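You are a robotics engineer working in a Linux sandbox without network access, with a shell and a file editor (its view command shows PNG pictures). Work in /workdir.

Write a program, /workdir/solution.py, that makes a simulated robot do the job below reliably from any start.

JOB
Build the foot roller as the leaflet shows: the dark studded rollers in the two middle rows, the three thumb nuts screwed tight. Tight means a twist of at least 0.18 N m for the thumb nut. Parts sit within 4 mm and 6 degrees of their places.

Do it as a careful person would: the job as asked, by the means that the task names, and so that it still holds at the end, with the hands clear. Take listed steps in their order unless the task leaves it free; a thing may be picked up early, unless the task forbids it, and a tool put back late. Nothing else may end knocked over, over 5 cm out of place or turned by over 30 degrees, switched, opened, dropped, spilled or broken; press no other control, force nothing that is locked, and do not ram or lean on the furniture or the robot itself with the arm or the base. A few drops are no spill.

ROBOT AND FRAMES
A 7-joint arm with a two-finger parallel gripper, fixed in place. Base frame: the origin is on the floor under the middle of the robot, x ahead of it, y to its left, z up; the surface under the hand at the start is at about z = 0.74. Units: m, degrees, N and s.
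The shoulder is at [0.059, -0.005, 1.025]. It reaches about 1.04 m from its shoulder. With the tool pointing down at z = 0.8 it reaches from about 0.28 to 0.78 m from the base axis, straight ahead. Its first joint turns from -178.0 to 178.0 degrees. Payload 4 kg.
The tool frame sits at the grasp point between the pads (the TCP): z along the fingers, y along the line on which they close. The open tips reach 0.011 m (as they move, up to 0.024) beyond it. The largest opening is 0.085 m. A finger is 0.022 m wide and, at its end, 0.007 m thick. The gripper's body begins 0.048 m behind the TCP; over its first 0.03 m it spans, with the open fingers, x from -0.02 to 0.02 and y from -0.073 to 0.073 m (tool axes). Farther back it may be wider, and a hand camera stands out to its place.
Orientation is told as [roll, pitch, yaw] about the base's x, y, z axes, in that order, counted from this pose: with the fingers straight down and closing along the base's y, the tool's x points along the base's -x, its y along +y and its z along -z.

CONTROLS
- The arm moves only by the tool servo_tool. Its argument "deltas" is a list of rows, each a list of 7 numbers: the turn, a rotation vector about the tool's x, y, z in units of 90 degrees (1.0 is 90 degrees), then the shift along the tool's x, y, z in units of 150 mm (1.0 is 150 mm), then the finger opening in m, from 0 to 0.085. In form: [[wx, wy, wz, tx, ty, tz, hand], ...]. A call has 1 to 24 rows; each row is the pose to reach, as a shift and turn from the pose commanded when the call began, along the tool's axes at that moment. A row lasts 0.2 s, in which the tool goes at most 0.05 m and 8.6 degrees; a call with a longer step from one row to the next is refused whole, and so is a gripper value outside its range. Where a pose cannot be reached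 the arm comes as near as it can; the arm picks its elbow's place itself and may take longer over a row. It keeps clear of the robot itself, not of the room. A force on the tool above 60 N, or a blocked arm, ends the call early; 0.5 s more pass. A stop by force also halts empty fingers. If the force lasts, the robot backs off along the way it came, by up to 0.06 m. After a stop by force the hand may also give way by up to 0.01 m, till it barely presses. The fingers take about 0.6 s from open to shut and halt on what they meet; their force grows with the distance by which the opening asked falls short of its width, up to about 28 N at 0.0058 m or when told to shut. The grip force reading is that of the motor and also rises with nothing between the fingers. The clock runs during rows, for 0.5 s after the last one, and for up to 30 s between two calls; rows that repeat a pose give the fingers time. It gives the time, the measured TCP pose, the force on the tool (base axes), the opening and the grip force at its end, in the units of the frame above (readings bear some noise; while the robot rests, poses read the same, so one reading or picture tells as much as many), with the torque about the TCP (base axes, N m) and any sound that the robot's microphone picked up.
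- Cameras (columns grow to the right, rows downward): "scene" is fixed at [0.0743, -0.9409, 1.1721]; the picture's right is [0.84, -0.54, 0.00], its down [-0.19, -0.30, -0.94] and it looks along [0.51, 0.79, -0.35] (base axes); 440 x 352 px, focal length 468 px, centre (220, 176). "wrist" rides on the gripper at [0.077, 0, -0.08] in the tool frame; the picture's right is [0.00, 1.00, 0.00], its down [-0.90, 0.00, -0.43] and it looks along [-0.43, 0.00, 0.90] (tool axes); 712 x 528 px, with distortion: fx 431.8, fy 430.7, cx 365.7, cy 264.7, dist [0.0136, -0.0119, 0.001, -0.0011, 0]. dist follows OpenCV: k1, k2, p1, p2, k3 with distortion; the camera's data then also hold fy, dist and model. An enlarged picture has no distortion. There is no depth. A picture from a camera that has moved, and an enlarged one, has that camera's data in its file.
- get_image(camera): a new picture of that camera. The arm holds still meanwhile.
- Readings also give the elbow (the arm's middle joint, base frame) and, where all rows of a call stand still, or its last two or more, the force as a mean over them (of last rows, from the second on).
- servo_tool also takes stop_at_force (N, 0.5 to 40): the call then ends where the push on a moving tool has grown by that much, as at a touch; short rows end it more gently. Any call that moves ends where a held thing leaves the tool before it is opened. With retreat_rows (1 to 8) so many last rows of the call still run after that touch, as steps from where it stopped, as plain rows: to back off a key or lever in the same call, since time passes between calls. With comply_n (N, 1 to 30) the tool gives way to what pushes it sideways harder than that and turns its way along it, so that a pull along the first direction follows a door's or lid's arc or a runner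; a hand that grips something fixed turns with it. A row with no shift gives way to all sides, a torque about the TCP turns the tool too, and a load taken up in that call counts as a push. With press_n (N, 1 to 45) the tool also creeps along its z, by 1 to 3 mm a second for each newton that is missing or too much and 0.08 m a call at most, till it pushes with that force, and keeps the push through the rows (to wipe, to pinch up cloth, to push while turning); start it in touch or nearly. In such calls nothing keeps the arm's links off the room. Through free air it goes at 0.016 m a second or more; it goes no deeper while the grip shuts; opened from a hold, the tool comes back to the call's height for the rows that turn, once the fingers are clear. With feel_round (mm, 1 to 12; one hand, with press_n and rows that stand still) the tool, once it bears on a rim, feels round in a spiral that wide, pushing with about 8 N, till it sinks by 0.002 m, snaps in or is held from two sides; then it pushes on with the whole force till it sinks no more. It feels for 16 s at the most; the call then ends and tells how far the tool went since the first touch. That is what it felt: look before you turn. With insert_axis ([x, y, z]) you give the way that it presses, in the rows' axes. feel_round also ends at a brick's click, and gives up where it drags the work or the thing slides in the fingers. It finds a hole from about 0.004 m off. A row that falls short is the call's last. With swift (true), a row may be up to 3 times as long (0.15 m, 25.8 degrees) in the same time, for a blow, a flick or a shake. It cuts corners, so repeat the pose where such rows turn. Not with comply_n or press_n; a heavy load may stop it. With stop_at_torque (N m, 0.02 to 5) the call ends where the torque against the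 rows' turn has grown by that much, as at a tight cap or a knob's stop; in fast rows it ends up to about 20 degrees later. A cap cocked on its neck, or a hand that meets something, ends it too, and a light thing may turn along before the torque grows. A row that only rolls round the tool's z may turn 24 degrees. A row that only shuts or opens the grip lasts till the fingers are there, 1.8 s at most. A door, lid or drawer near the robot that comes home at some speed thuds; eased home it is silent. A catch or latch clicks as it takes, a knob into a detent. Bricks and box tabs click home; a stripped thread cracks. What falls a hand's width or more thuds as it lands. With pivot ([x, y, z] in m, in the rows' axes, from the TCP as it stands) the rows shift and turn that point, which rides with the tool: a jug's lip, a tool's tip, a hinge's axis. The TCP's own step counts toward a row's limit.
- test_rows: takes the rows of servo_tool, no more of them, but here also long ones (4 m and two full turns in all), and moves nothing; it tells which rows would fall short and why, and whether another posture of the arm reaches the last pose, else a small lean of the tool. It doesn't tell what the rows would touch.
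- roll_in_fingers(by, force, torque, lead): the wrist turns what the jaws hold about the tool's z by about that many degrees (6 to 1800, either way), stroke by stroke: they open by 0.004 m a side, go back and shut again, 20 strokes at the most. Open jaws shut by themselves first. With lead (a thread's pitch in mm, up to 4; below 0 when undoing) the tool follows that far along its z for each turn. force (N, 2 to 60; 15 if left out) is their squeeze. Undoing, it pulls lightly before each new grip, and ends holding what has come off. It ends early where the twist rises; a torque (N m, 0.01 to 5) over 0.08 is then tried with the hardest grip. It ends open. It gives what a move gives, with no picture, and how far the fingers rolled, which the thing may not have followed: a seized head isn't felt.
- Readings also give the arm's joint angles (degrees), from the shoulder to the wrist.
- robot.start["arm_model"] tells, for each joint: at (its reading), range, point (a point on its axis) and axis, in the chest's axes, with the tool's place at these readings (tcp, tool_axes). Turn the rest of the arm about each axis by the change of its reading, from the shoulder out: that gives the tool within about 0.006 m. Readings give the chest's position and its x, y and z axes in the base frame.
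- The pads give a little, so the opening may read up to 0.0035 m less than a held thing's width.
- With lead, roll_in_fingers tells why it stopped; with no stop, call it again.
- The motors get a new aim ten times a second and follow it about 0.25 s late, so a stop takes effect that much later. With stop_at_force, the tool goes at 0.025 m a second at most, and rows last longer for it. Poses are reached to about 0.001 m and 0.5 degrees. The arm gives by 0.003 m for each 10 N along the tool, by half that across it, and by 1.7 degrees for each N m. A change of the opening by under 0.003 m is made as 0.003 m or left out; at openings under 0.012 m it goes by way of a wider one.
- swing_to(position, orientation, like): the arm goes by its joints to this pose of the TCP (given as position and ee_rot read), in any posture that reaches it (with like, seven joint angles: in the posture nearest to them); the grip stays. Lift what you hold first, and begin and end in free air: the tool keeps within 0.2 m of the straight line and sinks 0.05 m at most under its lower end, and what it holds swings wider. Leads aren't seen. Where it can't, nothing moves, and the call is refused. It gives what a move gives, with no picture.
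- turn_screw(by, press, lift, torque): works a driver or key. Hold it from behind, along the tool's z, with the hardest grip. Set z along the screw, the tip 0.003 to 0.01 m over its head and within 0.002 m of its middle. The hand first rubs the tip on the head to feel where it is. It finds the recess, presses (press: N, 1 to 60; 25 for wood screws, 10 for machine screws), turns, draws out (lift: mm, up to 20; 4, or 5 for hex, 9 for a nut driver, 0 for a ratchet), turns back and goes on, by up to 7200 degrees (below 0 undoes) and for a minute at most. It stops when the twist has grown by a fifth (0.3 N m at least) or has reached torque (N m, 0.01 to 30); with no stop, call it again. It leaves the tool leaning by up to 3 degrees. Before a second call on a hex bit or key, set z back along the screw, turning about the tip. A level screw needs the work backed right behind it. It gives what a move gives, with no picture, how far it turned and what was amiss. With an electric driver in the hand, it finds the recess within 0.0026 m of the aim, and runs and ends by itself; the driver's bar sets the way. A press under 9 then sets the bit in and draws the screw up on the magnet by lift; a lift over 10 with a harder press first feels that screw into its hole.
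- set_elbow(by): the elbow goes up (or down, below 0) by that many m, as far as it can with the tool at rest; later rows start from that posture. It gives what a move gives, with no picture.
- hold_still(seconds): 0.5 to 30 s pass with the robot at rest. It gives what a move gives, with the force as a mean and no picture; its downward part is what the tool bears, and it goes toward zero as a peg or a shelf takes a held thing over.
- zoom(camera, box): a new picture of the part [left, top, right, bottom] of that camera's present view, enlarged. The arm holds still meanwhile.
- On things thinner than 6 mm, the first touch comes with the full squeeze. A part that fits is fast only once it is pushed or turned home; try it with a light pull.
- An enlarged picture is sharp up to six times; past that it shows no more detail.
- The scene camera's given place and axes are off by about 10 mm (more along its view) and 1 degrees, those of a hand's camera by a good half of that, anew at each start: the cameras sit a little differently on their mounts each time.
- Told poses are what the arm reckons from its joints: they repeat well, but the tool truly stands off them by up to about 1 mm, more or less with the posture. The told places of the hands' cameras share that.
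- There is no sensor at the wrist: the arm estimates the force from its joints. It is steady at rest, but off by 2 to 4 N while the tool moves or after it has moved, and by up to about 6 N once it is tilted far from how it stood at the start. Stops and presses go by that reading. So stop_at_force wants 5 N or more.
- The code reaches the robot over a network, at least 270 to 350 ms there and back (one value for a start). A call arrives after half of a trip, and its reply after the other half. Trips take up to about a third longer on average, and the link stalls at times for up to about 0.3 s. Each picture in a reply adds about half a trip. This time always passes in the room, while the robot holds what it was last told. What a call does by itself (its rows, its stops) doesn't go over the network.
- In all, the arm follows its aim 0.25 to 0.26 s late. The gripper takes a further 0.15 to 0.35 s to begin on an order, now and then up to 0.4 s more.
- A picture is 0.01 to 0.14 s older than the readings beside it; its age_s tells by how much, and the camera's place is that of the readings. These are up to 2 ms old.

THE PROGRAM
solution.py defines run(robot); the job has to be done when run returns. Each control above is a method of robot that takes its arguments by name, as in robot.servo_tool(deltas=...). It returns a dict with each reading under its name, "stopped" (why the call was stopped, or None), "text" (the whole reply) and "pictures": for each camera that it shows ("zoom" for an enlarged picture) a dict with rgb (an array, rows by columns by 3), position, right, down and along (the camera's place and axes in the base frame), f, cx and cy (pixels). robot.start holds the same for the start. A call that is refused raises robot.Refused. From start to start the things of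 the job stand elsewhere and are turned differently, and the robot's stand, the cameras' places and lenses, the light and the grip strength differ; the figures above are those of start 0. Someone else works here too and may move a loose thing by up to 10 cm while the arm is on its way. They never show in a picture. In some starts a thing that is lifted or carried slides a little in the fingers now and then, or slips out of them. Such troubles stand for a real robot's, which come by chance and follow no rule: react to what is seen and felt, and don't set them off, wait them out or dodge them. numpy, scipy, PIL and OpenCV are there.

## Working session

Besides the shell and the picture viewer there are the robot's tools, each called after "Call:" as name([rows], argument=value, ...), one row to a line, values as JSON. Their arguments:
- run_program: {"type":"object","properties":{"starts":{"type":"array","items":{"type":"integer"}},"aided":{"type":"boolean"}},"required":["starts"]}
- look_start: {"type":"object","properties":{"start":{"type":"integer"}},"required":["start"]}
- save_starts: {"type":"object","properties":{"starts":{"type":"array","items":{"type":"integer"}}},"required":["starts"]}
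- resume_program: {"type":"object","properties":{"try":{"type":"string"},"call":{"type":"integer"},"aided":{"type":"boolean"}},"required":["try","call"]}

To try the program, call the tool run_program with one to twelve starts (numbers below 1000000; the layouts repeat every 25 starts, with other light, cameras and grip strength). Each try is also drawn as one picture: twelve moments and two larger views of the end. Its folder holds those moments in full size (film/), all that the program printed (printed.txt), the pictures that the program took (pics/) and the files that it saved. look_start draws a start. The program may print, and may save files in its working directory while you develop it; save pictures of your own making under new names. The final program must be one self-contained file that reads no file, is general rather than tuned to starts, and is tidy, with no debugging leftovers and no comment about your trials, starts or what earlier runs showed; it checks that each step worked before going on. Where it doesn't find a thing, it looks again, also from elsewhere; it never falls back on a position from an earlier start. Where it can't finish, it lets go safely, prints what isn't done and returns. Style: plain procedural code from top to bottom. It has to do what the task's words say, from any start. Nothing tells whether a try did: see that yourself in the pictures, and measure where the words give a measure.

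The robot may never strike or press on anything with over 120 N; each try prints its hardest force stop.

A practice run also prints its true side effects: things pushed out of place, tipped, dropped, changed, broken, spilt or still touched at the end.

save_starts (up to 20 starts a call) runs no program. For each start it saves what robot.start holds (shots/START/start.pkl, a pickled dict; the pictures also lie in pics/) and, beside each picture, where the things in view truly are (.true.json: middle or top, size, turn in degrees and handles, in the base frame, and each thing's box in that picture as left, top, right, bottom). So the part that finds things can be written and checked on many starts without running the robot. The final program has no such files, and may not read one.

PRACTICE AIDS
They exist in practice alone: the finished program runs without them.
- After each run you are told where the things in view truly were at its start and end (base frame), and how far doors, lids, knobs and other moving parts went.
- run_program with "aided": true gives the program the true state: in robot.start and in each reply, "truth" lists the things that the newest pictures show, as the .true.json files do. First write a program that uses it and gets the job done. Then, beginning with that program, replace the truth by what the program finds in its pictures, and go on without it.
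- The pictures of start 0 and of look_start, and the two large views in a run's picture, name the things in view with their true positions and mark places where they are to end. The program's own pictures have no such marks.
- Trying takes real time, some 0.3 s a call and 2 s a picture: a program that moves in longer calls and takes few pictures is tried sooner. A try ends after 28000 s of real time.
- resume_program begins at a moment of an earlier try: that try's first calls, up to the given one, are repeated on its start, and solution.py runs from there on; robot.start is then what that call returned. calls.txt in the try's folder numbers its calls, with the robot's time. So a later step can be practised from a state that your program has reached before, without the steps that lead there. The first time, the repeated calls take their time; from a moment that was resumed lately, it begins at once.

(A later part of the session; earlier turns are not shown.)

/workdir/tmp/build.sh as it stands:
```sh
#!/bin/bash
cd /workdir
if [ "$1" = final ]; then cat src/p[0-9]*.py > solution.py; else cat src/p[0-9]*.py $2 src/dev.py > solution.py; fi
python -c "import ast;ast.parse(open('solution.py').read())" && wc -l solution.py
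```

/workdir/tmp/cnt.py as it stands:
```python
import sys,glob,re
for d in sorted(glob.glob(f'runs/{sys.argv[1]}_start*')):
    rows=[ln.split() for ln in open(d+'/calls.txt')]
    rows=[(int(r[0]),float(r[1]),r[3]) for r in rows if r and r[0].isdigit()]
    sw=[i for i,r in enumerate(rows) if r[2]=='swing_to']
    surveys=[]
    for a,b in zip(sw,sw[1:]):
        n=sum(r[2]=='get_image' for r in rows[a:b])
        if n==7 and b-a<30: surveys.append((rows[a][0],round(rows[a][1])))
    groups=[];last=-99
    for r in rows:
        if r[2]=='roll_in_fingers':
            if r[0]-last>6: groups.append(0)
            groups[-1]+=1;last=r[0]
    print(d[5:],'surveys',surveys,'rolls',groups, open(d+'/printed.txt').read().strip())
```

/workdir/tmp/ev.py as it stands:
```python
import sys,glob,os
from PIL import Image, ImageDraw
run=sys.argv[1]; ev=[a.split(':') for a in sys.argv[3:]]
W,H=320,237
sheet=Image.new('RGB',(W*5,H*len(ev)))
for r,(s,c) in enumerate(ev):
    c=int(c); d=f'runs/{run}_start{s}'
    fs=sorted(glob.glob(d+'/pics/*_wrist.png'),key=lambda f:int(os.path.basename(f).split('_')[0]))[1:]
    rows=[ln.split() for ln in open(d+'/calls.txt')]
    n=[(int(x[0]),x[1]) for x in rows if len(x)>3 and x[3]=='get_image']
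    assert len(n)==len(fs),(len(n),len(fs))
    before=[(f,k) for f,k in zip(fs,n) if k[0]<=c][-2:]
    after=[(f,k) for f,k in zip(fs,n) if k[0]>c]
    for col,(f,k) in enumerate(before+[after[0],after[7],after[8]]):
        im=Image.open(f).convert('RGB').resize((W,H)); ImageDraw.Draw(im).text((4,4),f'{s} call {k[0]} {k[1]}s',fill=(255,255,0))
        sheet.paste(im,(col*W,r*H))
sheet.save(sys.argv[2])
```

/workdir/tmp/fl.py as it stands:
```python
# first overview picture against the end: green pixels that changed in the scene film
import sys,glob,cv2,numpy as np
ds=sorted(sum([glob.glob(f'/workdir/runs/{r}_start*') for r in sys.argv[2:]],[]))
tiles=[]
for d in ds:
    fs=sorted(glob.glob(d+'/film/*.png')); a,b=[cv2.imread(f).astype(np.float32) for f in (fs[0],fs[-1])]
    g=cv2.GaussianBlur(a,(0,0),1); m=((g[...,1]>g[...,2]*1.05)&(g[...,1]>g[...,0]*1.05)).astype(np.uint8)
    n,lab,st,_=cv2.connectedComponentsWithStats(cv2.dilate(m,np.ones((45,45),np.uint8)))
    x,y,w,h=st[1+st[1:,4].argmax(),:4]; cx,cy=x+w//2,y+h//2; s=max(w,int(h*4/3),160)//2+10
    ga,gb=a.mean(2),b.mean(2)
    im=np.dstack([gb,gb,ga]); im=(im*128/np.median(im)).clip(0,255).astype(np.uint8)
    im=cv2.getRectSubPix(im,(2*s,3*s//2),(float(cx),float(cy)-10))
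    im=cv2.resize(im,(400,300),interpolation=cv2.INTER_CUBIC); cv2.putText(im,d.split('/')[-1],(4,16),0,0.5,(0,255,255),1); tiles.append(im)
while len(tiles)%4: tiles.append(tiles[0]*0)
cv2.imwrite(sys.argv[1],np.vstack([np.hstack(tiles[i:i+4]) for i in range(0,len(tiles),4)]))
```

```bash
cd /workdir; tmp/build.sh final; awk 'length>120' solution.py; cp -r src src_v6; cp solution.py tmp/solution_v6.py; md5sum solution.py; diff tmp/solution_v5.py solution.py; python -m pyflakes solution.py 2>&1 | head
```

```text
1612 solution.py
e3dd0b8b2d868c8cc4fe3dcc3f0b2963  solution.py
69a70
> TURNING_PITCH, SPARE_X = 30, (0.43, 0.39, 0.35)
865a867
>     A raised grip leaves room for turning it, which a hand that leans much can't do anyway.
871c873,875
<         return [(part.place, RAIL_GRIP.pitches[0], 0)] + on_sides
---
>         askew = [(part.place @ pose(axes=turn((side + lean) * X)), 0, 0)
>                  for lean, side in product((12, -12, 24, -24), (0, 90, -90))]
>         return [(part.place, RAIL_GRIP.pitches[0], 0)] + on_sides + askew
936a941
>             wanted_rise = best_rise * (abs(pitch) <= TURNING_PITCH)
939c944
<                          + abs(max(0, lost) - best_rise) / 0.0015 + np.where(blocked[aside], np.inf, 0))
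---
>                          + abs(max(0, lost) - wanted_rise) / 0.0015 + np.where(blocked[aside], np.inf, 0))
1333c1338
<         unmoved = gap(same.place, part.place)[0] < 0.004 and same.merit > 0.8 * best.merit
---
>         unmoved = gap(same.place, part.place)[0] < 0.004 and same.score > 0.8 * best.merit
1513c1518
<     kind, as_held = S.held.kind, pose(axes=(S.tool @ S.held.place)[:3, :3])
---
>     kind, as_held = S.held.kind, (S.tool @ S.held.place)[:3, :3]
1519,1520c1524,1527
<         ways += [pose(0.0175 * Z, turn(yaw * Z) @ turn(roll * X)) for yaw in (90, 45, 135) for roll in (33, -33)]
<     return ways + [shifted(as_held, (0.003 - carry(as_held, skin(solids(kind)[0], 0.01))[:, 2].min()) * Z)]
---
>         ways += [pose(0.0175 * Z, turn(yaw * Z) @ turn(roll * X))
>                  for yaw, roll in product((90, 60, 120, 30, 150, 0), (33, -33))]
>     height = 0.003 - (skin(solids(kind)[0], 0.01) @ as_held[2]).min()
>     return ways + [pose(height * Z, turn(yaw * Z) @ as_held) for yaw in (0, 45, -45, 90, -90)]
1524c1531
<     """Sets what the fingers hold down on a free spot of the table and lets go."""
---
>     """Sets what the fingers hold down on a free spot of the table, or else on what is below, and lets go."""
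1527c1534
<         spots = [np.array([x, y, TABLE]) for x in (0.43, 0.39) for y in S.frame.place[1, 3] + steps_to(0.3, 0.05)]
---
>         spots = [np.array([x, y, TABLE]) for x in SPARE_X for y in S.frame.place[1, 3] + steps_to(0.3, 0.05)]
1533,1536c1540
<             if plan and travel(shifted(plan.tool, LOOK_UP / 2 * Z)):
<                 move(shifted(plan.tool, -0.012 * Z), step=0.004, touch=6)
<                 break
<             if not holding():
---
>             if plan and travel(shifted(plan.tool, LOOK_UP / 2 * Z)) or not holding():
1537a1542,1544
>     if holding():
>         lowest = carry(S.tool, load_skin()[:, :3])[:, 2].min()
>         move(shifted(S.tool, (TABLE - 0.012 - lowest) * Z), step=0.004, touch=6)
python3.13: No module named pyflakes
```

Call:
run_program(starts=[412,413,414,415,416,417,418,419,420,421,422,423])

```text
start 412: the program ran to its end; ended at 1588 s after 598 calls; force stops 0; side effects: none; picture: runs/057_start412/film.png
truly, at the start (base frame, m): foot roller frame middle [0.62, -0.089, 0.774], turned -89.0 degrees; ribbed roller middle [0.552, 0.254, 0.762], turned -90.0 degrees; ribbed roller middle [0.614, 0.126, 0.762], turned -90.0 degrees; studded roller middle [0.552, 0.126, 0.762], turned -90.0 degrees; studded roller middle [0.676, 0.254, 0.762], turned -90.0 degrees; studded roller middle [0.676, 0.126, 0.762], turned -90.0 degrees; studded roller middle [0.738, 0.126, 0.762], turned -90.0 degrees; ribbed roller middle [0.614, 0.254, 0.762], turned -90.0 degrees; ribbed roller middle [0.738, 0.254, 0.762], turned -90.0 degrees; cover rail middle [0.552, -0.541, 0.75], turned -97.0 degrees; cover rail middle [0.645, -0.352, 0.762], turned -90.0 degrees; cover rail middle [0.645, -0.404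, 0.762], turned -90.0 degrees; thumb nut middle [0.376, -0.256, 0.748], turned 112.0 degrees; thumb nut middle [0.671, -0.453, 0.754], turned 155.0 degrees; thumb nut middle [0.728, -0.567, 0.748], turned -46.0 degrees
truly, at the end (base frame, m): foot roller frame middle [0.62, -0.09, 0.774], turned -89.0 degrees; ribbed roller middle [0.544, -0.151, 0.773], turned -89.0 degrees; ribbed roller middle [0.541, -0.032, 0.773], turned -89.0 degrees; studded roller middle [0.593, -0.032, 0.773], turned -89.0 degrees; studded roller middle [0.648, -0.149, 0.773], turned -89.0 degrees; studded roller middle [0.646, -0.03, 0.773], turned -89.0 degrees; studded roller middle [0.596, -0.149, 0.773], turned -89.0 degrees; ribbed roller middle [0.7, -0.148, 0.773], turned -89.0 degrees; ribbed roller middle [0.697, -0.029, 0.773], turned -89.0 degrees; cover rail middle [0.622, -0.208, 0.789], turned -89.0 degrees; cover rail middle [0.617, 0.029, 0.789], turned -89.0 degrees; cover rail middle [0.621, -0.09, 0.789], turned -89.0 degrees; thumb nut middle [0.618, 0.029, 0.807], turned 90.0 degrees; thumb nut middle [0.62, -0.09, 0.807], turned 134.0 degrees; thumb nut middle [0.623, -0.208, 0.807], turned -69.0 degrees; foot roller leaflet middle [0.877, -0.1, 0.873], turned -90.0 degrees
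The foot roller is built.

start 413: the program ran to its end; ended at 1938 s after 708 calls; force stops 0; side effects: none; picture: runs/057_start413/film.png
truly, at the start (base frame, m): foot roller frame middle [0.64, -0.2, 0.774], turned -90.0 degrees; ribbed roller middle [0.552, 0.154, 0.762], turned -90.0 degrees; ribbed roller middle [0.614, 0.026, 0.762], turned -90.0 degrees; studded roller middle [0.552, 0.026, 0.762], turned -90.0 degrees; studded roller middle [0.676, 0.154, 0.762], turned -90.0 degrees; studded roller middle [0.676, 0.026, 0.762], turned -90.0 degrees; studded roller middle [0.738, 0.026, 0.762], turned -90.0 degrees; ribbed roller middle [0.614, 0.154, 0.762], turned -90.0 degrees; ribbed roller middle [0.738, 0.154, 0.762], turned -90.0 degrees; cover rail middle [0.645, -0.4, 0.762], turned -90.0 degrees; cover rail middle [0.645, -0.452, 0.762], turned -90.0 degrees; cover rail middle [0.645, -0.504, 0.762], turned -90.0 degrees; thumb nut middle [0.438, -0.481, 0.748], turned 141.0 degrees; thumb nut middle [0.398, -0.239, 0.748], turned 57.0 degrees; thumb nut middle [0.872, -0.46, 0.748], turned -154.0 degrees
truly, at the end (base frame, m): foot roller frame middle [0.64, -0.2, 0.774], turned -90.0 degrees; ribbed roller middle [0.562, -0.259, 0.773], turned -90.0 degrees; ribbed roller middle [0.562, -0.141, 0.773], turned -90.0 degrees; studded roller middle [0.615, -0.259, 0.773], turned -90.0 degrees; studded roller middle [0.667, -0.26, 0.773], turned -90.0 degrees; studded roller middle [0.614, -0.141, 0.773], turned -90.0 degrees; studded roller middle [0.666, -0.141, 0.773], turned -90.0 degrees; ribbed roller middle [0.719, -0.259, 0.773], turned -90.0 degrees; ribbed roller middle [0.719, -0.141, 0.773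], turned -90.0 degrees; cover rail middle [0.64, -0.082, 0.789], turned -90.0 degrees; cover rail middle [0.641, -0.2, 0.789], turned -90.0 degrees; cover rail middle [0.64, -0.318, 0.789], turned -90.0 degrees; thumb nut middle [0.64, -0.2, 0.807], turned 133.0 degrees; thumb nut middle [0.64, -0.081, 0.807], turned 39.0 degrees; thumb nut middle [0.64, -0.318, 0.807], turned 179.0 degrees; roller tray middle [0.645, 0.09, 0.748], turned -90.0 degrees
The foot roller is built.

start 414: the program ran to its end; ended at 1742 s after 645 calls; force stops 0; side effects: none; picture: runs/057_start414/film.png
truly, at the start (base frame, m): foot roller frame middle [0.646, -0.198, 0.774], turned -88.0 degrees; ribbed roller middle [0.552, 0.154, 0.762], turned -90.0 degrees; ribbed roller middle [0.614, 0.026, 0.762], turned -90.0 degrees; studded roller middle [0.552, 0.026, 0.762], turned -90.0 degrees; studded roller middle [0.676, 0.154, 0.762], turned -90.0 degrees; studded roller middle [0.676, 0.026, 0.762], turned -90.0 degrees; studded roller middle [0.738, 0.026, 0.762], turned -90.0 degrees; ribbed roller middle [0.614, 0.154, 0.762], turned -90.0 degrees; ribbed roller middle [0.738, 0.154, 0.762], turned -90.0 degrees; cover rail middle [0.645, -0.4, 0.762], turned -90.0 degrees; cover rail middle [0.645, -0.452, 0.762], turned -90.0 degrees; cover rail middle [0.645, -0.504, 0.762], turned -90.0 degrees; thumb nut middle [0.396, -0.248, 0.748], turned 93.0 degrees; thumb nut middle [0.636, -0.603, 0.754], turned 178.0 degrees; thumb nut middle [0.841, -0.52, 0.748], turned -54.0 degrees; roller tray middle [0.645, 0.09, 0.748], turned -90.0 degrees
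truly, at the end (base frame, m): foot roller frame middle [0.647, -0.197, 0.774], turned -88.0 degrees; ribbed roller middle [0.571, -0.259, 0.773], turned -88.0 degrees; ribbed roller middle [0.567, -0.141, 0.773], turned -88.0 degrees; studded roller middle [0.623, -0.257, 0.773], turned -89.0 degrees; studded roller middle [0.675, -0.257, 0.773], turned -88.0 degrees; studded roller middle [0.619, -0.139, 0.773], turned -88.0 degrees; studded roller middle [0.671, -0.137, 0.773], turned -88.0 degrees; ribbed roller middle [0.727, -0.255, 0.773], turned -88.0 degrees; ribbed roller middle [0.724, -0.136, 0.773], turned -88.0 degrees; cover rail middle [0.643, -0.079, 0.789], turned -88.0 degrees; cover rail middle [0.647, -0.198, 0.789], turned -88.0 degrees; cover rail middle [0.651, -0.316, 0.789], turned -88.0 degrees; thumb nut middle [0.643, -0.079, 0.807], turned 68.0 degrees; thumb nut middle [0.651, -0.316, 0.807], turned 155.0 degrees; thumb nut middle [0.647, -0.197, 0.807], turned -83.0 degrees; roller tray middle [0.645, 0.09, 0.748], turned -90.0 degrees
The foot roller is built.

start 415: the program ran to its end; ended at 1630 s after 580 calls; force stops 0; side effects: none; picture: runs/057_start415/film.png
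truly, at the start (base frame, m): foot roller frame middle [0.64, -0.15, 0.774], turned -90.0 degrees; ribbed roller middle [0.552, 0.204, 0.762], turned -90.0 degrees; ribbed roller middle [0.614, 0.076, 0.762], turned -90.0 degrees; studded roller middle [0.552, 0.076, 0.762], turned -90.0 degrees; studded roller middle [0.676, 0.204, 0.762], turned -90.0 degrees; studded roller middle [0.676, 0.076, 0.762], turned -90.0 degrees; studded roller middle [0.738, 0.076, 0.762], turned -90.0 degrees; ribbed roller middle [0.614, 0.204, 0.762], turned -90.0 degrees; ribbed roller middle [0.738, 0.204, 0.762], turned -90.0 degrees; cover rail middle [0.645, -0.35, 0.762], turned -90.0 degrees; cover rail middle [0.645, -0.402, 0.762], turned -90.0 degrees; cover rail middle [0.645, -0.454, 0.762], turned -90.0 degrees; thumb nut middle [0.395, -0.259, 0.748], turned 44.0 degrees; thumb nut middle [0.833, -0.537, 0.748], turned -177.0 degrees; thumb nut middle [0.832, -0.39, 0.748], turned -89.0 degrees; roller tray middle [0.645, 0.14, 0.748], turned -90.0 degrees
truly, at the end (base frame, m): foot roller frame middle [0.64, -0.15, 0.774], turned -90.0 degrees; ribbed roller middle [0.562, -0.209, 0.773], turned -90.0 degrees; ribbed roller middle [0.563, -0.09, 0.773], turned -90.0 degrees; studded roller middle [0.615, -0.209, 0.773], turned -90.0 degrees; studded roller middle [0.666, -0.209, 0.773], turned -90.0 degrees; studded roller middle [0.615, -0.091, 0.773], turned -90.0 degrees; studded roller middle [0.667, -0.091, 0.773], turned -90.0 degrees; ribbed roller middle [0.718, -0.21, 0.773], turned -90.0 degrees; ribbed roller middle [0.718, -0.091, 0.773], turned -90.0 degrees; cover rail middle [0.64, -0.031, 0.789], turned -90.0 degrees; cover rail middle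 [0.64, -0.15, 0.789], turned -90.0 degrees; cover rail middle [0.64, -0.268, 0.789], turned -90.0 degrees; thumb nut middle [0.64, -0.031, 0.807], turned 24.0 degrees; thumb nut middle [0.64, -0.268, 0.807], turned 164.0 degrees; thumb nut middle [0.64, -0.15, 0.807], turned -108.0 degrees; foot roller leaflet middle [0.878, -0.15, 0.873], turned -90.0 degrees
The foot roller is built.

start 416: the program ran to its end; ended at 1732 s after 648 calls; force stops 0; side effects: none; picture: runs/057_start416/film.png
truly, at the start (base frame, m): foot roller frame middle [0.635, -0.046, 0.774], turned -92.0 degrees; ribbed roller middle [0.552, 0.304, 0.762], turned -90.0 degrees; ribbed roller middle [0.614, 0.176, 0.762], turned -90.0 degrees; studded roller middle [0.552, 0.176, 0.762], turned -90.0 degrees; studded roller middle [0.676, 0.304, 0.762], turned -90.0 degrees; studded roller middle [0.676, 0.176, 0.762], turned -90.0 degrees; studded roller middle [0.738, 0.176, 0.762], turned -90.0 degrees; ribbed roller middle [0.614, 0.304, 0.762], turned -90.0 degrees; ribbed roller middle [0.738, 0.304, 0.762], turned -90.0 degrees; cover rail middle [0.645, -0.25, 0.762], turned -90.0 degrees; cover rail middle [0.645, -0.302, 0.762], turned -90.0 degrees; cover rail middle [0.645, -0.354, 0.762], turned -90.0 degrees; thumb nut middle [0.495, -0.459, 0.748], turned 105.0 degrees; thumb nut middle [0.668, -0.446, 0.754], turned 26.0 degrees; thumb nut middle [0.75, -0.452, 0.754], turned 57.0 degrees; roller tray middle [0.645, 0.24, 0.748], turned -90.0 degrees
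truly, at the end (base frame, m): foot roller frame middle [0.635, -0.045, 0.774], turned -92.0 degrees; ribbed roller middle [0.556, -0.102, 0.773], turned -91.0 degrees; ribbed roller middle [0.559, 0.016, 0.773], turned -92.0 degrees; studded roller middle [0.611, 0.015, 0.773], turned -91.0 degrees; studded roller middle [0.659, -0.104, 0.773], turned -92.0 degrees; studded roller middle [0.664, 0.013, 0.773], turned -92.0 degrees; studded roller middle [0.607, -0.103, 0.773], turned -91.0 degrees; ribbed roller middle [0.711, -0.107, 0.773], turned -92.0 degrees; ribbed roller middle [0.716, 0.011, 0.773], turned -92.0 degrees; cover rail middle [0.639, 0.074, 0.789], turned -92.0 degrees; cover rail middle [0.635, -0.044, 0.789], turned -92.0 degrees; cover rail middle [0.632, -0.162, 0.789], turned -92.0 degrees; thumb nut middle [0.632, -0.163, 0.807], turned 87.0 degrees; thumb nut middle [0.639, 0.074, 0.807], turned 9.0 degrees; thumb nut middle [0.635, -0.045, 0.807], turned 24.0 degrees; foot roller leaflet middle [0.878, -0.05, 0.873], turned -90.0 degrees
The foot roller is built.

start 417: the program ran to its end; ended at 1614 s after 597 calls; force stops 0; side effects: none; picture: runs/057_start417/film.png
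truly, at the start (base frame, m): foot roller frame middle [0.64, -0.05, 0.774], turned -90.0 degrees; ribbed roller middle [0.552, 0.304, 0.762], turned -90.0 degrees; ribbed roller middle [0.614, 0.176, 0.762], turned -90.0 degrees; studded roller middle [0.552, 0.176, 0.762], turned -90.0 degrees; studded roller middle [0.676, 0.304, 0.762], turned -90.0 degrees; studded roller middle [0.676, 0.176, 0.762], turned -90.0 degrees; studded roller middle [0.738, 0.176, 0.762], turned -90.0 degrees; ribbed roller middle [0.614, 0.304, 0.762], turned -90.0 degrees; ribbed roller middle [0.738, 0.304, 0.762], turned -90.0 degrees; cover rail middle [0.481, -0.211, 0.75], turned -9.0 degrees; cover rail middle [0.645, -0.302, 0.762], turned -90.0 degrees; cover rail middle [0.645, -0.354, 0.762], turned -90.0 degrees; thumb nut middle [0.472, -0.361, 0.748], turned -11.0 degrees; thumb nut middle [0.625, -0.246, 0.754], turned -147.0 degrees; roller tray middle [0.645, 0.24, 0.748], turned -90.0 degrees
truly, at the end (base frame, m): foot roller frame middle [0.64, -0.051, 0.774], turned -90.0 degrees; ribbed roller middle [0.563, -0.109, 0.773], turned -90.0 degrees; ribbed roller middle [0.562, 0.009, 0.773], turned -90.0 degrees; studded roller middle [0.614, -0.11, 0.773], turned -90.0 degrees; studded roller middle [0.667, -0.11, 0.773], turned -90.0 degrees; studded roller middle [0.614, 0.008, 0.773], turned -90.0 degrees; studded roller middle [0.666, 0.009, 0.773], turned -90.0 degrees; ribbed roller middle [0.718, -0.11, 0.773], turned -90.0 degrees; ribbed roller middle [0.718, 0.009, 0.773], turned -90.0 degrees; cover rail middle [0.64, 0.068, 0.789], turned -90.0 degrees; cover rail middle [0.64, -0.05, 0.789], turned -90.0 degrees; cover rail middle [0.64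, -0.169, 0.789], turned -90.0 degrees; thumb nut middle [0.64, -0.169, 0.807], turned -32.0 degrees; thumb nut middle [0.64, 0.068, 0.807], turned -174.0 degrees; thumb nut middle [0.64, -0.051, 0.807], turned -143.0 degrees; foot roller leaflet middle [0.877, -0.05, 0.873], turned -90.0 degrees
The foot roller is built.

start 418: the program ran to its end; ended at 1970 s after 750 calls; force stops 0; side effects: none; picture: runs/057_start418/film.png
truly, at the start (base frame, m): foot roller frame middle [0.629, -0.099, 0.774], turned -89.0 degrees; ribbed roller middle [0.552, 0.254, 0.762], turned -90.0 degrees; ribbed roller middle [0.614, 0.126, 0.762], turned -90.0 degrees; studded roller middle [0.552, 0.126, 0.762], turned -90.0 degrees; studded roller middle [0.676, 0.254, 0.762], turned -90.0 degrees; studded roller middle [0.676, 0.126, 0.762], turned -90.0 degrees; studded roller middle [0.738, 0.126, 0.762], turned -90.0 degrees; ribbed roller middle [0.614, 0.254, 0.762], turned -90.0 degrees; ribbed roller middle [0.738, 0.254, 0.762], turned -90.0 degrees; cover rail middle [0.645, -0.3, 0.762], turned -90.0 degrees; cover rail middle [0.645, -0.352, 0.762], turned -90.0 degrees; cover rail middle [0.645, -0.404, 0.762], turned -90.0 degrees; thumb nut middle [0.414, -0.239, 0.748], turned 146.0 degrees; thumb nut middle [0.428, -0.397, 0.748], turned 77.0 degrees; thumb nut middle [0.738, -0.603, 0.748], turned -47.0 degrees; roller tray middle [0.645, 0.19, 0.748], turned -90.0 degrees
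truly, at the end (base frame, m): foot roller frame middle [0.629, -0.099, 0.774], turned -89.0 degrees; ribbed roller middle [0.552, -0.16, 0.773], turned -89.0 degrees; ribbed roller middle [0.549, -0.042, 0.773], turned -89.0 degrees; studded roller middle [0.601, -0.041, 0.773], turned -89.0 degrees; studded roller middle [0.657, -0.158, 0.773], turned -89.0 degrees; studded roller middle [0.653, -0.04, 0.773], turned -89.0 degrees; studded roller middle [0.604, -0.159, 0.773], turned -89.0 degrees; ribbed roller middle [0.708, -0.157, 0.773], turned -89.0 degrees; ribbed roller middle [0.705, -0.038, 0.773], turned -89.0 degrees; cover rail middle [0.626, 0.02, 0.789], turned -89.0 degrees; cover rail middle [0.628, -0.099, 0.789], turned -89.0 degrees; cover rail middle [0.632, -0.218, 0.789], turned 91.0 degrees; thumb nut middle [0.626, 0.019, 0.807], turned 121.0 degrees; thumb nut middle [0.629, -0.099, 0.807], turned 65.0 degrees; thumb nut middle [0.631, -0.218, 0.807], turned -68.0 degrees; foot roller leaflet middle [0.877, -0.1, 0.873], turned -90.0 degrees
The foot roller is built.

start 419: the program ran to its end; ended at 1637 s after 609 calls; force stops 0; side effects: none; picture: runs/057_start419/film.png
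truly, at the start (base frame, m): foot roller frame middle [0.632, -0.106, 0.774], turned -89.0 degrees; ribbed roller middle [0.552, 0.254, 0.762], turned -90.0 degrees; ribbed roller middle [0.614, 0.126, 0.762], turned -90.0 degrees; studded roller middle [0.552, 0.126, 0.762], turned -90.0 degrees; studded roller middle [0.676, 0.254, 0.762], turned -90.0 degrees; studded roller middle [0.676, 0.126, 0.762], turned -90.0 degrees; studded roller middle [0.738, 0.126, 0.762], turned -90.0 degrees; ribbed roller middle [0.614, 0.254, 0.762], turned -90.0 degrees; ribbed roller middle [0.738, 0.254, 0.762], turned -90.0 degrees; cover rail middle [0.645, -0.3, 0.762], turned -90.0 degrees; cover rail middle [0.645, -0.352, 0.762], turned -90.0 degrees; cover rail middle [0.645, -0.404, 0.762], turned -90.0 degrees; thumb nut middle [0.44, -0.513, 0.748], turned 177.0 degrees; thumb nut middle [0.854, -0.557, 0.748], turned -83.0 degrees; thumb nut middle [0.842, -0.365, 0.748], turned 122.0 degrees
truly, at the end (base frame, m): foot roller frame middle [0.632, -0.106, 0.774], turned -89.0 degrees; ribbed roller middle [0.556, -0.167, 0.773], turned -89.0 degrees; ribbed roller middle [0.554, -0.049, 0.773], turned -89.0 degrees; studded roller middle [0.606, -0.048, 0.773], turned -89.0 degrees; studded roller middle [0.66, -0.166, 0.773], turned -89.0 degrees; studded roller middle [0.657, -0.047, 0.773], turned -89.0 degrees; studded roller middle [0.608, -0.166, 0.773], turned -89.0 degrees; ribbed roller middle [0.712, -0.165, 0.773], turned -89.0 degrees; ribbed roller middle [0.71, -0.046, 0.773], turned -89.0 degrees; cover rail middle [0.631, 0.012, 0.789], turned -89.0 degrees; cover rail middle [0.632, -0.105, 0.789], turned -89.0 degrees; cover rail middle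 [0.634, -0.224, 0.789], turned -89.0 degrees; thumb nut middle [0.632, -0.106, 0.807], turned 155.0 degrees; thumb nut middle [0.634, -0.224, 0.807], turned -103.0 degrees; thumb nut middle [0.63, 0.012, 0.807], turned 81.0 degrees; foot roller leaflet middle [0.877, -0.1, 0.873], turned -90.0 degrees
The foot roller is built.

start 420: the program ran to its end; ended at 1741 s after 635 calls; force stops 0; side effects: none; picture: runs/057_start420/film.png
truly, at the start (base frame, m): foot roller frame middle [0.643, -0.013, 0.774], turned -92.0 degrees; ribbed roller middle [0.562, 0.352, 0.762], turned -90.0 degrees; ribbed roller middle [0.625, 0.224, 0.762], turned -90.0 degrees; studded roller middle [0.562, 0.224, 0.762], turned -90.0 degrees; studded roller middle [0.687, 0.352, 0.762], turned -90.0 degrees; studded roller middle [0.687, 0.224, 0.762], turned -90.0 degrees; studded roller middle [0.749, 0.224, 0.762], turned -90.0 degrees; ribbed roller middle [0.625, 0.352, 0.762], turned -90.0 degrees; ribbed roller middle [0.749, 0.352, 0.762], turned -90.0 degrees; cover rail middle [0.655, -0.202, 0.762], turned -90.0 degrees; cover rail middle [0.655, -0.254, 0.762], turned -90.0 degrees; cover rail middle [0.655, -0.306, 0.762], turned -90.0 degrees; thumb nut middle [0.486, -0.053, 0.748], turned 96.0 degrees; thumb nut middle [0.697, -0.351, 0.754], turned -33.0 degrees; thumb nut middle [0.771, -0.402, 0.754], turned -81.0 degrees; roller tray middle [0.655, 0.288, 0.748], turned -90.0 degrees
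truly, at the end (base frame, m): foot roller frame middle [0.643, -0.013, 0.774], turned -92.0 degrees; ribbed roller middle [0.564, -0.071, 0.773], turned -92.0 degrees; ribbed roller middle [0.568, 0.047, 0.773], turned -92.0 degrees; studded roller middle [0.62, 0.046, 0.773], turned -92.0 degrees; studded roller middle [0.668, -0.074, 0.773], turned -92.0 degrees; studded roller middle [0.671, 0.044, 0.773], turned -92.0 degrees; studded roller middle [0.616, -0.072, 0.773], turned -92.0 degrees; ribbed roller middle [0.72, -0.076, 0.773], turned -92.0 degrees; ribbed roller middle [0.723, 0.043, 0.773], turned -92.0 degrees; cover rail middle [0.647, 0.105, 0.789], turned -92.0 degrees; cover rail middle [0.643, -0.013, 0.789], turned -92.0 degrees; cover rail middle [0.64, -0.131, 0.789], turned -92.0 degrees; thumb nut middle [0.647, 0.105, 0.807], turned 77.0 degrees; thumb nut middle [0.643, -0.013, 0.807], turned -52.0 degrees; thumb nut middle [0.639, -0.132, 0.807], turned -104.0 degrees; cover rail tray middle [0.654, -0.292, 0.748], turned -90.0 degrees
The foot roller is built.

start 421: the program ran to its end; ended at 1566 s after 564 calls; force stops 0; side effects: none; picture: runs/057_start421/film.png
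truly, at the start (base frame, m): foot roller frame middle [0.633, -0.2, 0.774], turned -89.0 degrees; ribbed roller middle [0.552, 0.154, 0.762], turned -90.0 degrees; ribbed roller middle [0.614, 0.026, 0.762], turned -90.0 degrees; studded roller middle [0.552, 0.026, 0.762], turned -90.0 degrees; studded roller middle [0.676, 0.154, 0.762], turned -90.0 degrees; studded roller middle [0.676, 0.026, 0.762], turned -90.0 degrees; studded roller middle [0.738, 0.026, 0.762], turned -90.0 degrees; ribbed roller middle [0.614, 0.154, 0.762], turned -90.0 degrees; ribbed roller middle [0.738, 0.154, 0.762], turned -90.0 degrees; cover rail middle [0.645, -0.4, 0.762], turned -90.0 degrees; cover rail middle [0.645, -0.452, 0.762], turned -90.0 degrees; cover rail middle [0.645, -0.504, 0.762], turned -90.0 degrees; thumb nut middle [0.462, -0.5, 0.748], turned -109.0 degrees; thumb nut middle [0.493, -0.395, 0.748], turned -133.0 degrees; thumb nut middle [0.864, -0.569, 0.748], turned -95.0 degrees; roller tray middle [0.645, 0.09, 0.748], turned -90.0 degrees
truly, at the end (base frame, m): foot roller frame middle [0.633, -0.199, 0.774], turned -89.0 degrees; ribbed roller middle [0.556, -0.26, 0.773], turned -89.0 degrees; ribbed roller middle [0.555, -0.142, 0.773], turned -89.0 degrees; studded roller middle [0.607, -0.141, 0.773], turned -89.0 degrees; studded roller middle [0.66, -0.259, 0.773], turned -89.0 degrees; studded roller middle [0.659, -0.14, 0.773], turned -89.0 degrees; studded roller middle [0.608, -0.259, 0.773], turned -89.0 degrees; ribbed roller middle [0.712, -0.258, 0.773], turned -89.0 degrees; ribbed roller middle [0.711, -0.139, 0.773], turned -89.0 degrees; cover rail middle [0.632, -0.08, 0.789], turned -89.0 degrees; cover rail middle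 [0.633, -0.199, 0.789], turned -89.0 degrees; cover rail middle [0.635, -0.318, 0.789], turned -89.0 degrees; thumb nut middle [0.633, -0.199, 0.807], turned -96.0 degrees; thumb nut middle [0.632, -0.081, 0.807], turned -156.0 degrees; thumb nut middle [0.635, -0.318, 0.807], turned -117.0 degrees; roller tray middle [0.645, 0.09, 0.748], turned -90.0 degrees
The foot roller is built.

start 422: the program ran to its end; ended at 1978 s after 767 calls; force stops 0; side effects: none; picture: runs/057_start422/film.png
truly, at the start (base frame, m): foot roller frame middle [0.625, -0.103, 0.774], turned -94.0 degrees; ribbed roller middle [0.552, 0.254, 0.762], turned -90.0 degrees; ribbed roller middle [0.614, 0.126, 0.762], turned -90.0 degrees; studded roller middle [0.552, 0.126, 0.762], turned -90.0 degrees; studded roller middle [0.676, 0.254, 0.762], turned -90.0 degrees; studded roller middle [0.676, 0.126, 0.762], turned -90.0 degrees; studded roller middle [0.738, 0.126, 0.762], turned -90.0 degrees; ribbed roller middle [0.614, 0.254, 0.762], turned -90.0 degrees; ribbed roller middle [0.738, 0.254, 0.762], turned -90.0 degrees; cover rail middle [0.645, -0.3, 0.762], turned -90.0 degrees; cover rail middle [0.645, -0.352, 0.762], turned -90.0 degrees; cover rail middle [0.645, -0.404, 0.762], turned -90.0 degrees; thumb nut middle [0.471, -0.313, 0.748], turned -103.0 degrees; thumb nut middle [0.845, -0.382, 0.748], turned 131.0 degrees; thumb nut middle [0.931, -0.372, 0.748], turned -48.0 degrees; cover rail tray middle [0.645, -0.39, 0.748], turned -90.0 degrees
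truly, at the end (base frame, m): foot roller frame middle [0.625, -0.102, 0.774], turned -95.0 degrees; ribbed roller middle [0.542, -0.155, 0.773], turned -95.0 degrees; ribbed roller middle [0.552, -0.038, 0.773], turned -95.0 degrees; studded roller middle [0.604, -0.042, 0.773], turned -94.0 degrees; studded roller middle [0.647, -0.164, 0.773], turned -94.0 degrees; studded roller middle [0.656, -0.046, 0.773], turned -95.0 degrees; studded roller middle [0.595, -0.16, 0.773], turned -95.0 degrees; ribbed roller middle [0.698, -0.168, 0.773], turned -94.0 degrees; ribbed roller middle [0.707, -0.051, 0.773], turned -94.0 degrees; cover rail middle [0.634, 0.015, 0.789], turned -95.0 degrees; cover rail middle [0.625, -0.102, 0.789], turned -95.0 degrees; cover rail middle [0.616, -0.22, 0.789], turned -95.0 degrees; thumb nut middle [0.634, 0.016, 0.807], turned -127.0 degrees; thumb nut middle [0.625, -0.102, 0.807], turned 104.0 degrees; thumb nut middle [0.616, -0.22, 0.807], turned -69.0 degrees; foot roller leaflet middle [0.877, -0.1, 0.873], turned -90.0 degrees
The foot roller is built.

start 423: the program ran to its end; ended at 1859 s after 700 calls; force stops 0; side effects: none; picture: runs/057_start423/film.png
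truly, at the start (base frame, m): foot roller frame middle [0.64, -0.1, 0.774], turned -90.0 degrees; ribbed roller middle [0.552, 0.254, 0.762], turned -90.0 degrees; ribbed roller middle [0.614, 0.126, 0.762], turned -90.0 degrees; studded roller middle [0.552, 0.126, 0.762], turned -90.0 degrees; studded roller middle [0.676, 0.254, 0.762], turned -90.0 degrees; studded roller middle [0.676, 0.126, 0.762], turned -90.0 degrees; studded roller middle [0.738, 0.126, 0.762], turned -90.0 degrees; ribbed roller middle [0.614, 0.254, 0.762], turned -90.0 degrees; ribbed roller middle [0.738, 0.254, 0.762], turned -90.0 degrees; cover rail middle [0.49, -0.302, 0.75], turned 2.0 degrees; cover rail middle [0.645, -0.352, 0.762], turned -90.0 degrees; cover rail middle [0.645, -0.404, 0.762], turned -90.0 degrees; thumb nut middle [0.462, -0.509, 0.748], turned 126.0 degrees; thumb nut middle [0.725, -0.565, 0.748], turned 112.0 degrees; thumb nut middle [0.881, -0.364, 0.748], turned 68.0 degrees
truly, at the end (base frame, m): foot roller frame middle [0.64, -0.101, 0.774], turned -90.0 degrees; ribbed roller middle [0.562, -0.16, 0.773], turned -90.0 degrees; ribbed roller middle [0.562, -0.041, 0.773], turned -90.0 degrees; studded roller middle [0.614, -0.042, 0.773], turned -90.0 degrees; studded roller middle [0.667, -0.16, 0.773], turned -90.0 degrees; studded roller middle [0.667, -0.042, 0.773], turned -90.0 degrees; studded roller middle [0.614, -0.16, 0.773], turned -90.0 degrees; ribbed roller middle [0.719, -0.161, 0.773], turned -90.0 degrees; ribbed roller middle [0.719, -0.042, 0.773], turned -90.0 degrees; cover rail middle [0.64, 0.018, 0.789], turned 90.0 degrees; cover rail middle [0.64, -0.101, 0.789], turned -90.0 degrees; cover rail middle [0.641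, -0.219, 0.789], turned -90.0 degrees; thumb nut middle [0.64, -0.101, 0.807], turned 102.0 degrees; thumb nut middle [0.64, -0.219, 0.807], turned 91.0 degrees; thumb nut middle [0.64, 0.018, 0.807], turned 46.0 degrees; foot roller leaflet middle [0.877, -0.1, 0.873], turned -90.0 degrees
The foot roller is built.
```

```bash
cd /workdir; md5sum solution.py runs/057_start412/solution.py; python tmp/cnt.py 057; python tmp/fl.py tmp/o.png 057; grep -n -i "start[0-9]\|trial\|debug\|TODO\|open(\|pickle\|truth" solution.py
```

```text
e3dd0b8b2d868c8cc4fe3dcc3f0b2963  solution.py
e3dd0b8b2d868c8cc4fe3dcc3f0b2963  runs/057_start412/solution.py
057_start412 surveys [(2, 11)] rolls [5, 5, 5] The foot roller is built.
057_start413 surveys [(2, 10), (279, 516), (606, 1522)] rolls [6, 7, 7] The foot roller is built.
057_start414 surveys [(2, 8), (284, 527)] rolls [5, 5, 5] The foot roller is built.
057_start415 surveys [(2, 8)] rolls [5, 5, 5] The foot roller is built.
057_start416 surveys [(2, 8), (481, 1051)] rolls [4, 5, 5] The foot roller is built.
057_start417 surveys [(2, 8)] rolls [5, 5, 5] The foot roller is built.
057_start418 surveys [(2, 8), (370, 662), (427, 784), (487, 922)] rolls [5, 5, 5] The foot roller is built.
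057_start419 surveys [(2, 12)] rolls [5, 5, 5] The foot roller is built.
057_start420 surveys [(2, 8), (530, 1348)] rolls [5, 5, 5] The foot roller is built.
057_start421 surveys [(2, 11)] rolls [4, 5, 5] The foot roller is built.
057_start422 surveys [(2, 10), (57, 134), (210, 416), (272, 544)] rolls [5, 5, 5] The foot roller is built.
057_start423 surveys [(2, 12), (312, 577), (463, 871)] rolls [5, 5, 5] The foot roller is built.
```

View /workdir/tmp/o.png

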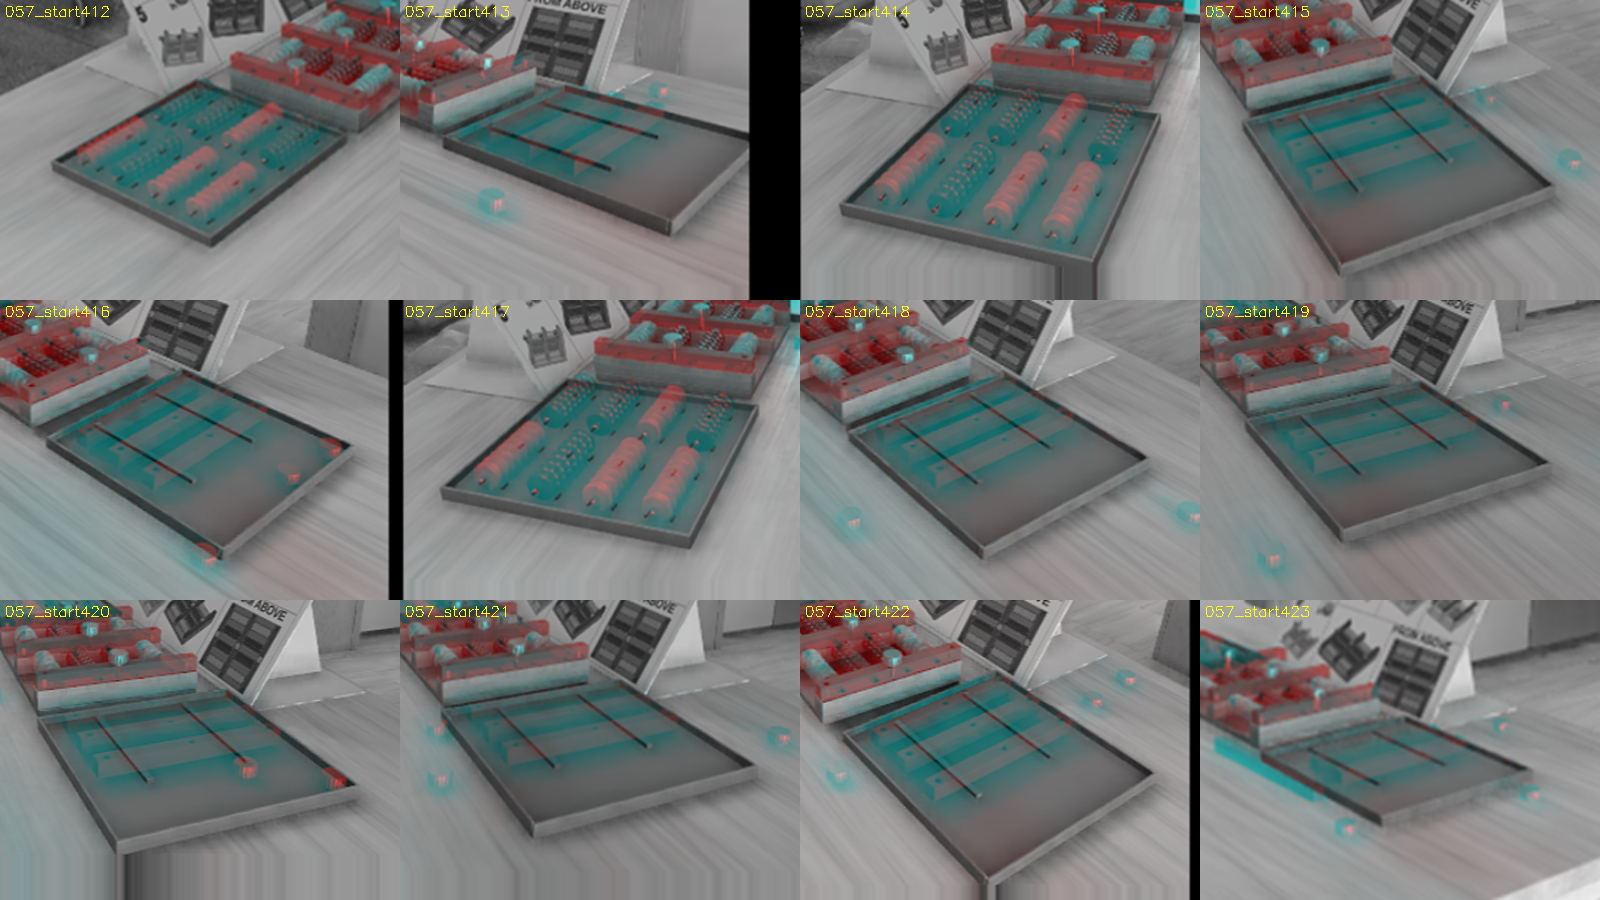

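```bash
cd /workdir; python tmp/ev.py 057 tmp/o.png 413:279 413:606 414:284 416:481 420:530 423:312 423:463; python tmp/ev.py 057 tmp/o2.png 418:370 418:427 418:487 422:57 422:210 422:272
for e in 413:279 413:606 414:284 416:481 420:530 423:312 423:463 418:370 418:427 418:487 422:57 422:210 422:272; do s=${e%:*}; c=${e#*:}; echo -n "$e: "; awk -v c=$c '$1+0>0 && $1<=c {if ($4=="get_image") {n=0} else n++} END {print n " calls since the last look"}' runs/057_start$s/calls.txt; done
```

```text
413:279: 13 calls since the last look
413:606: 23 calls since the last look
414:284: 18 calls since the last look
416:481: 21 calls since the last look
420:530: 22 calls since the last look
423:312: 21 calls since the last look
423:463: 15 calls since the last look
418:370: 16 calls since the last look
418:427: 18 calls since the last look
418:487: 20 calls since the last look
422:57: 14 calls since the last look
422:210: 17 calls since the last look
422:272: 17 calls since the last look
```

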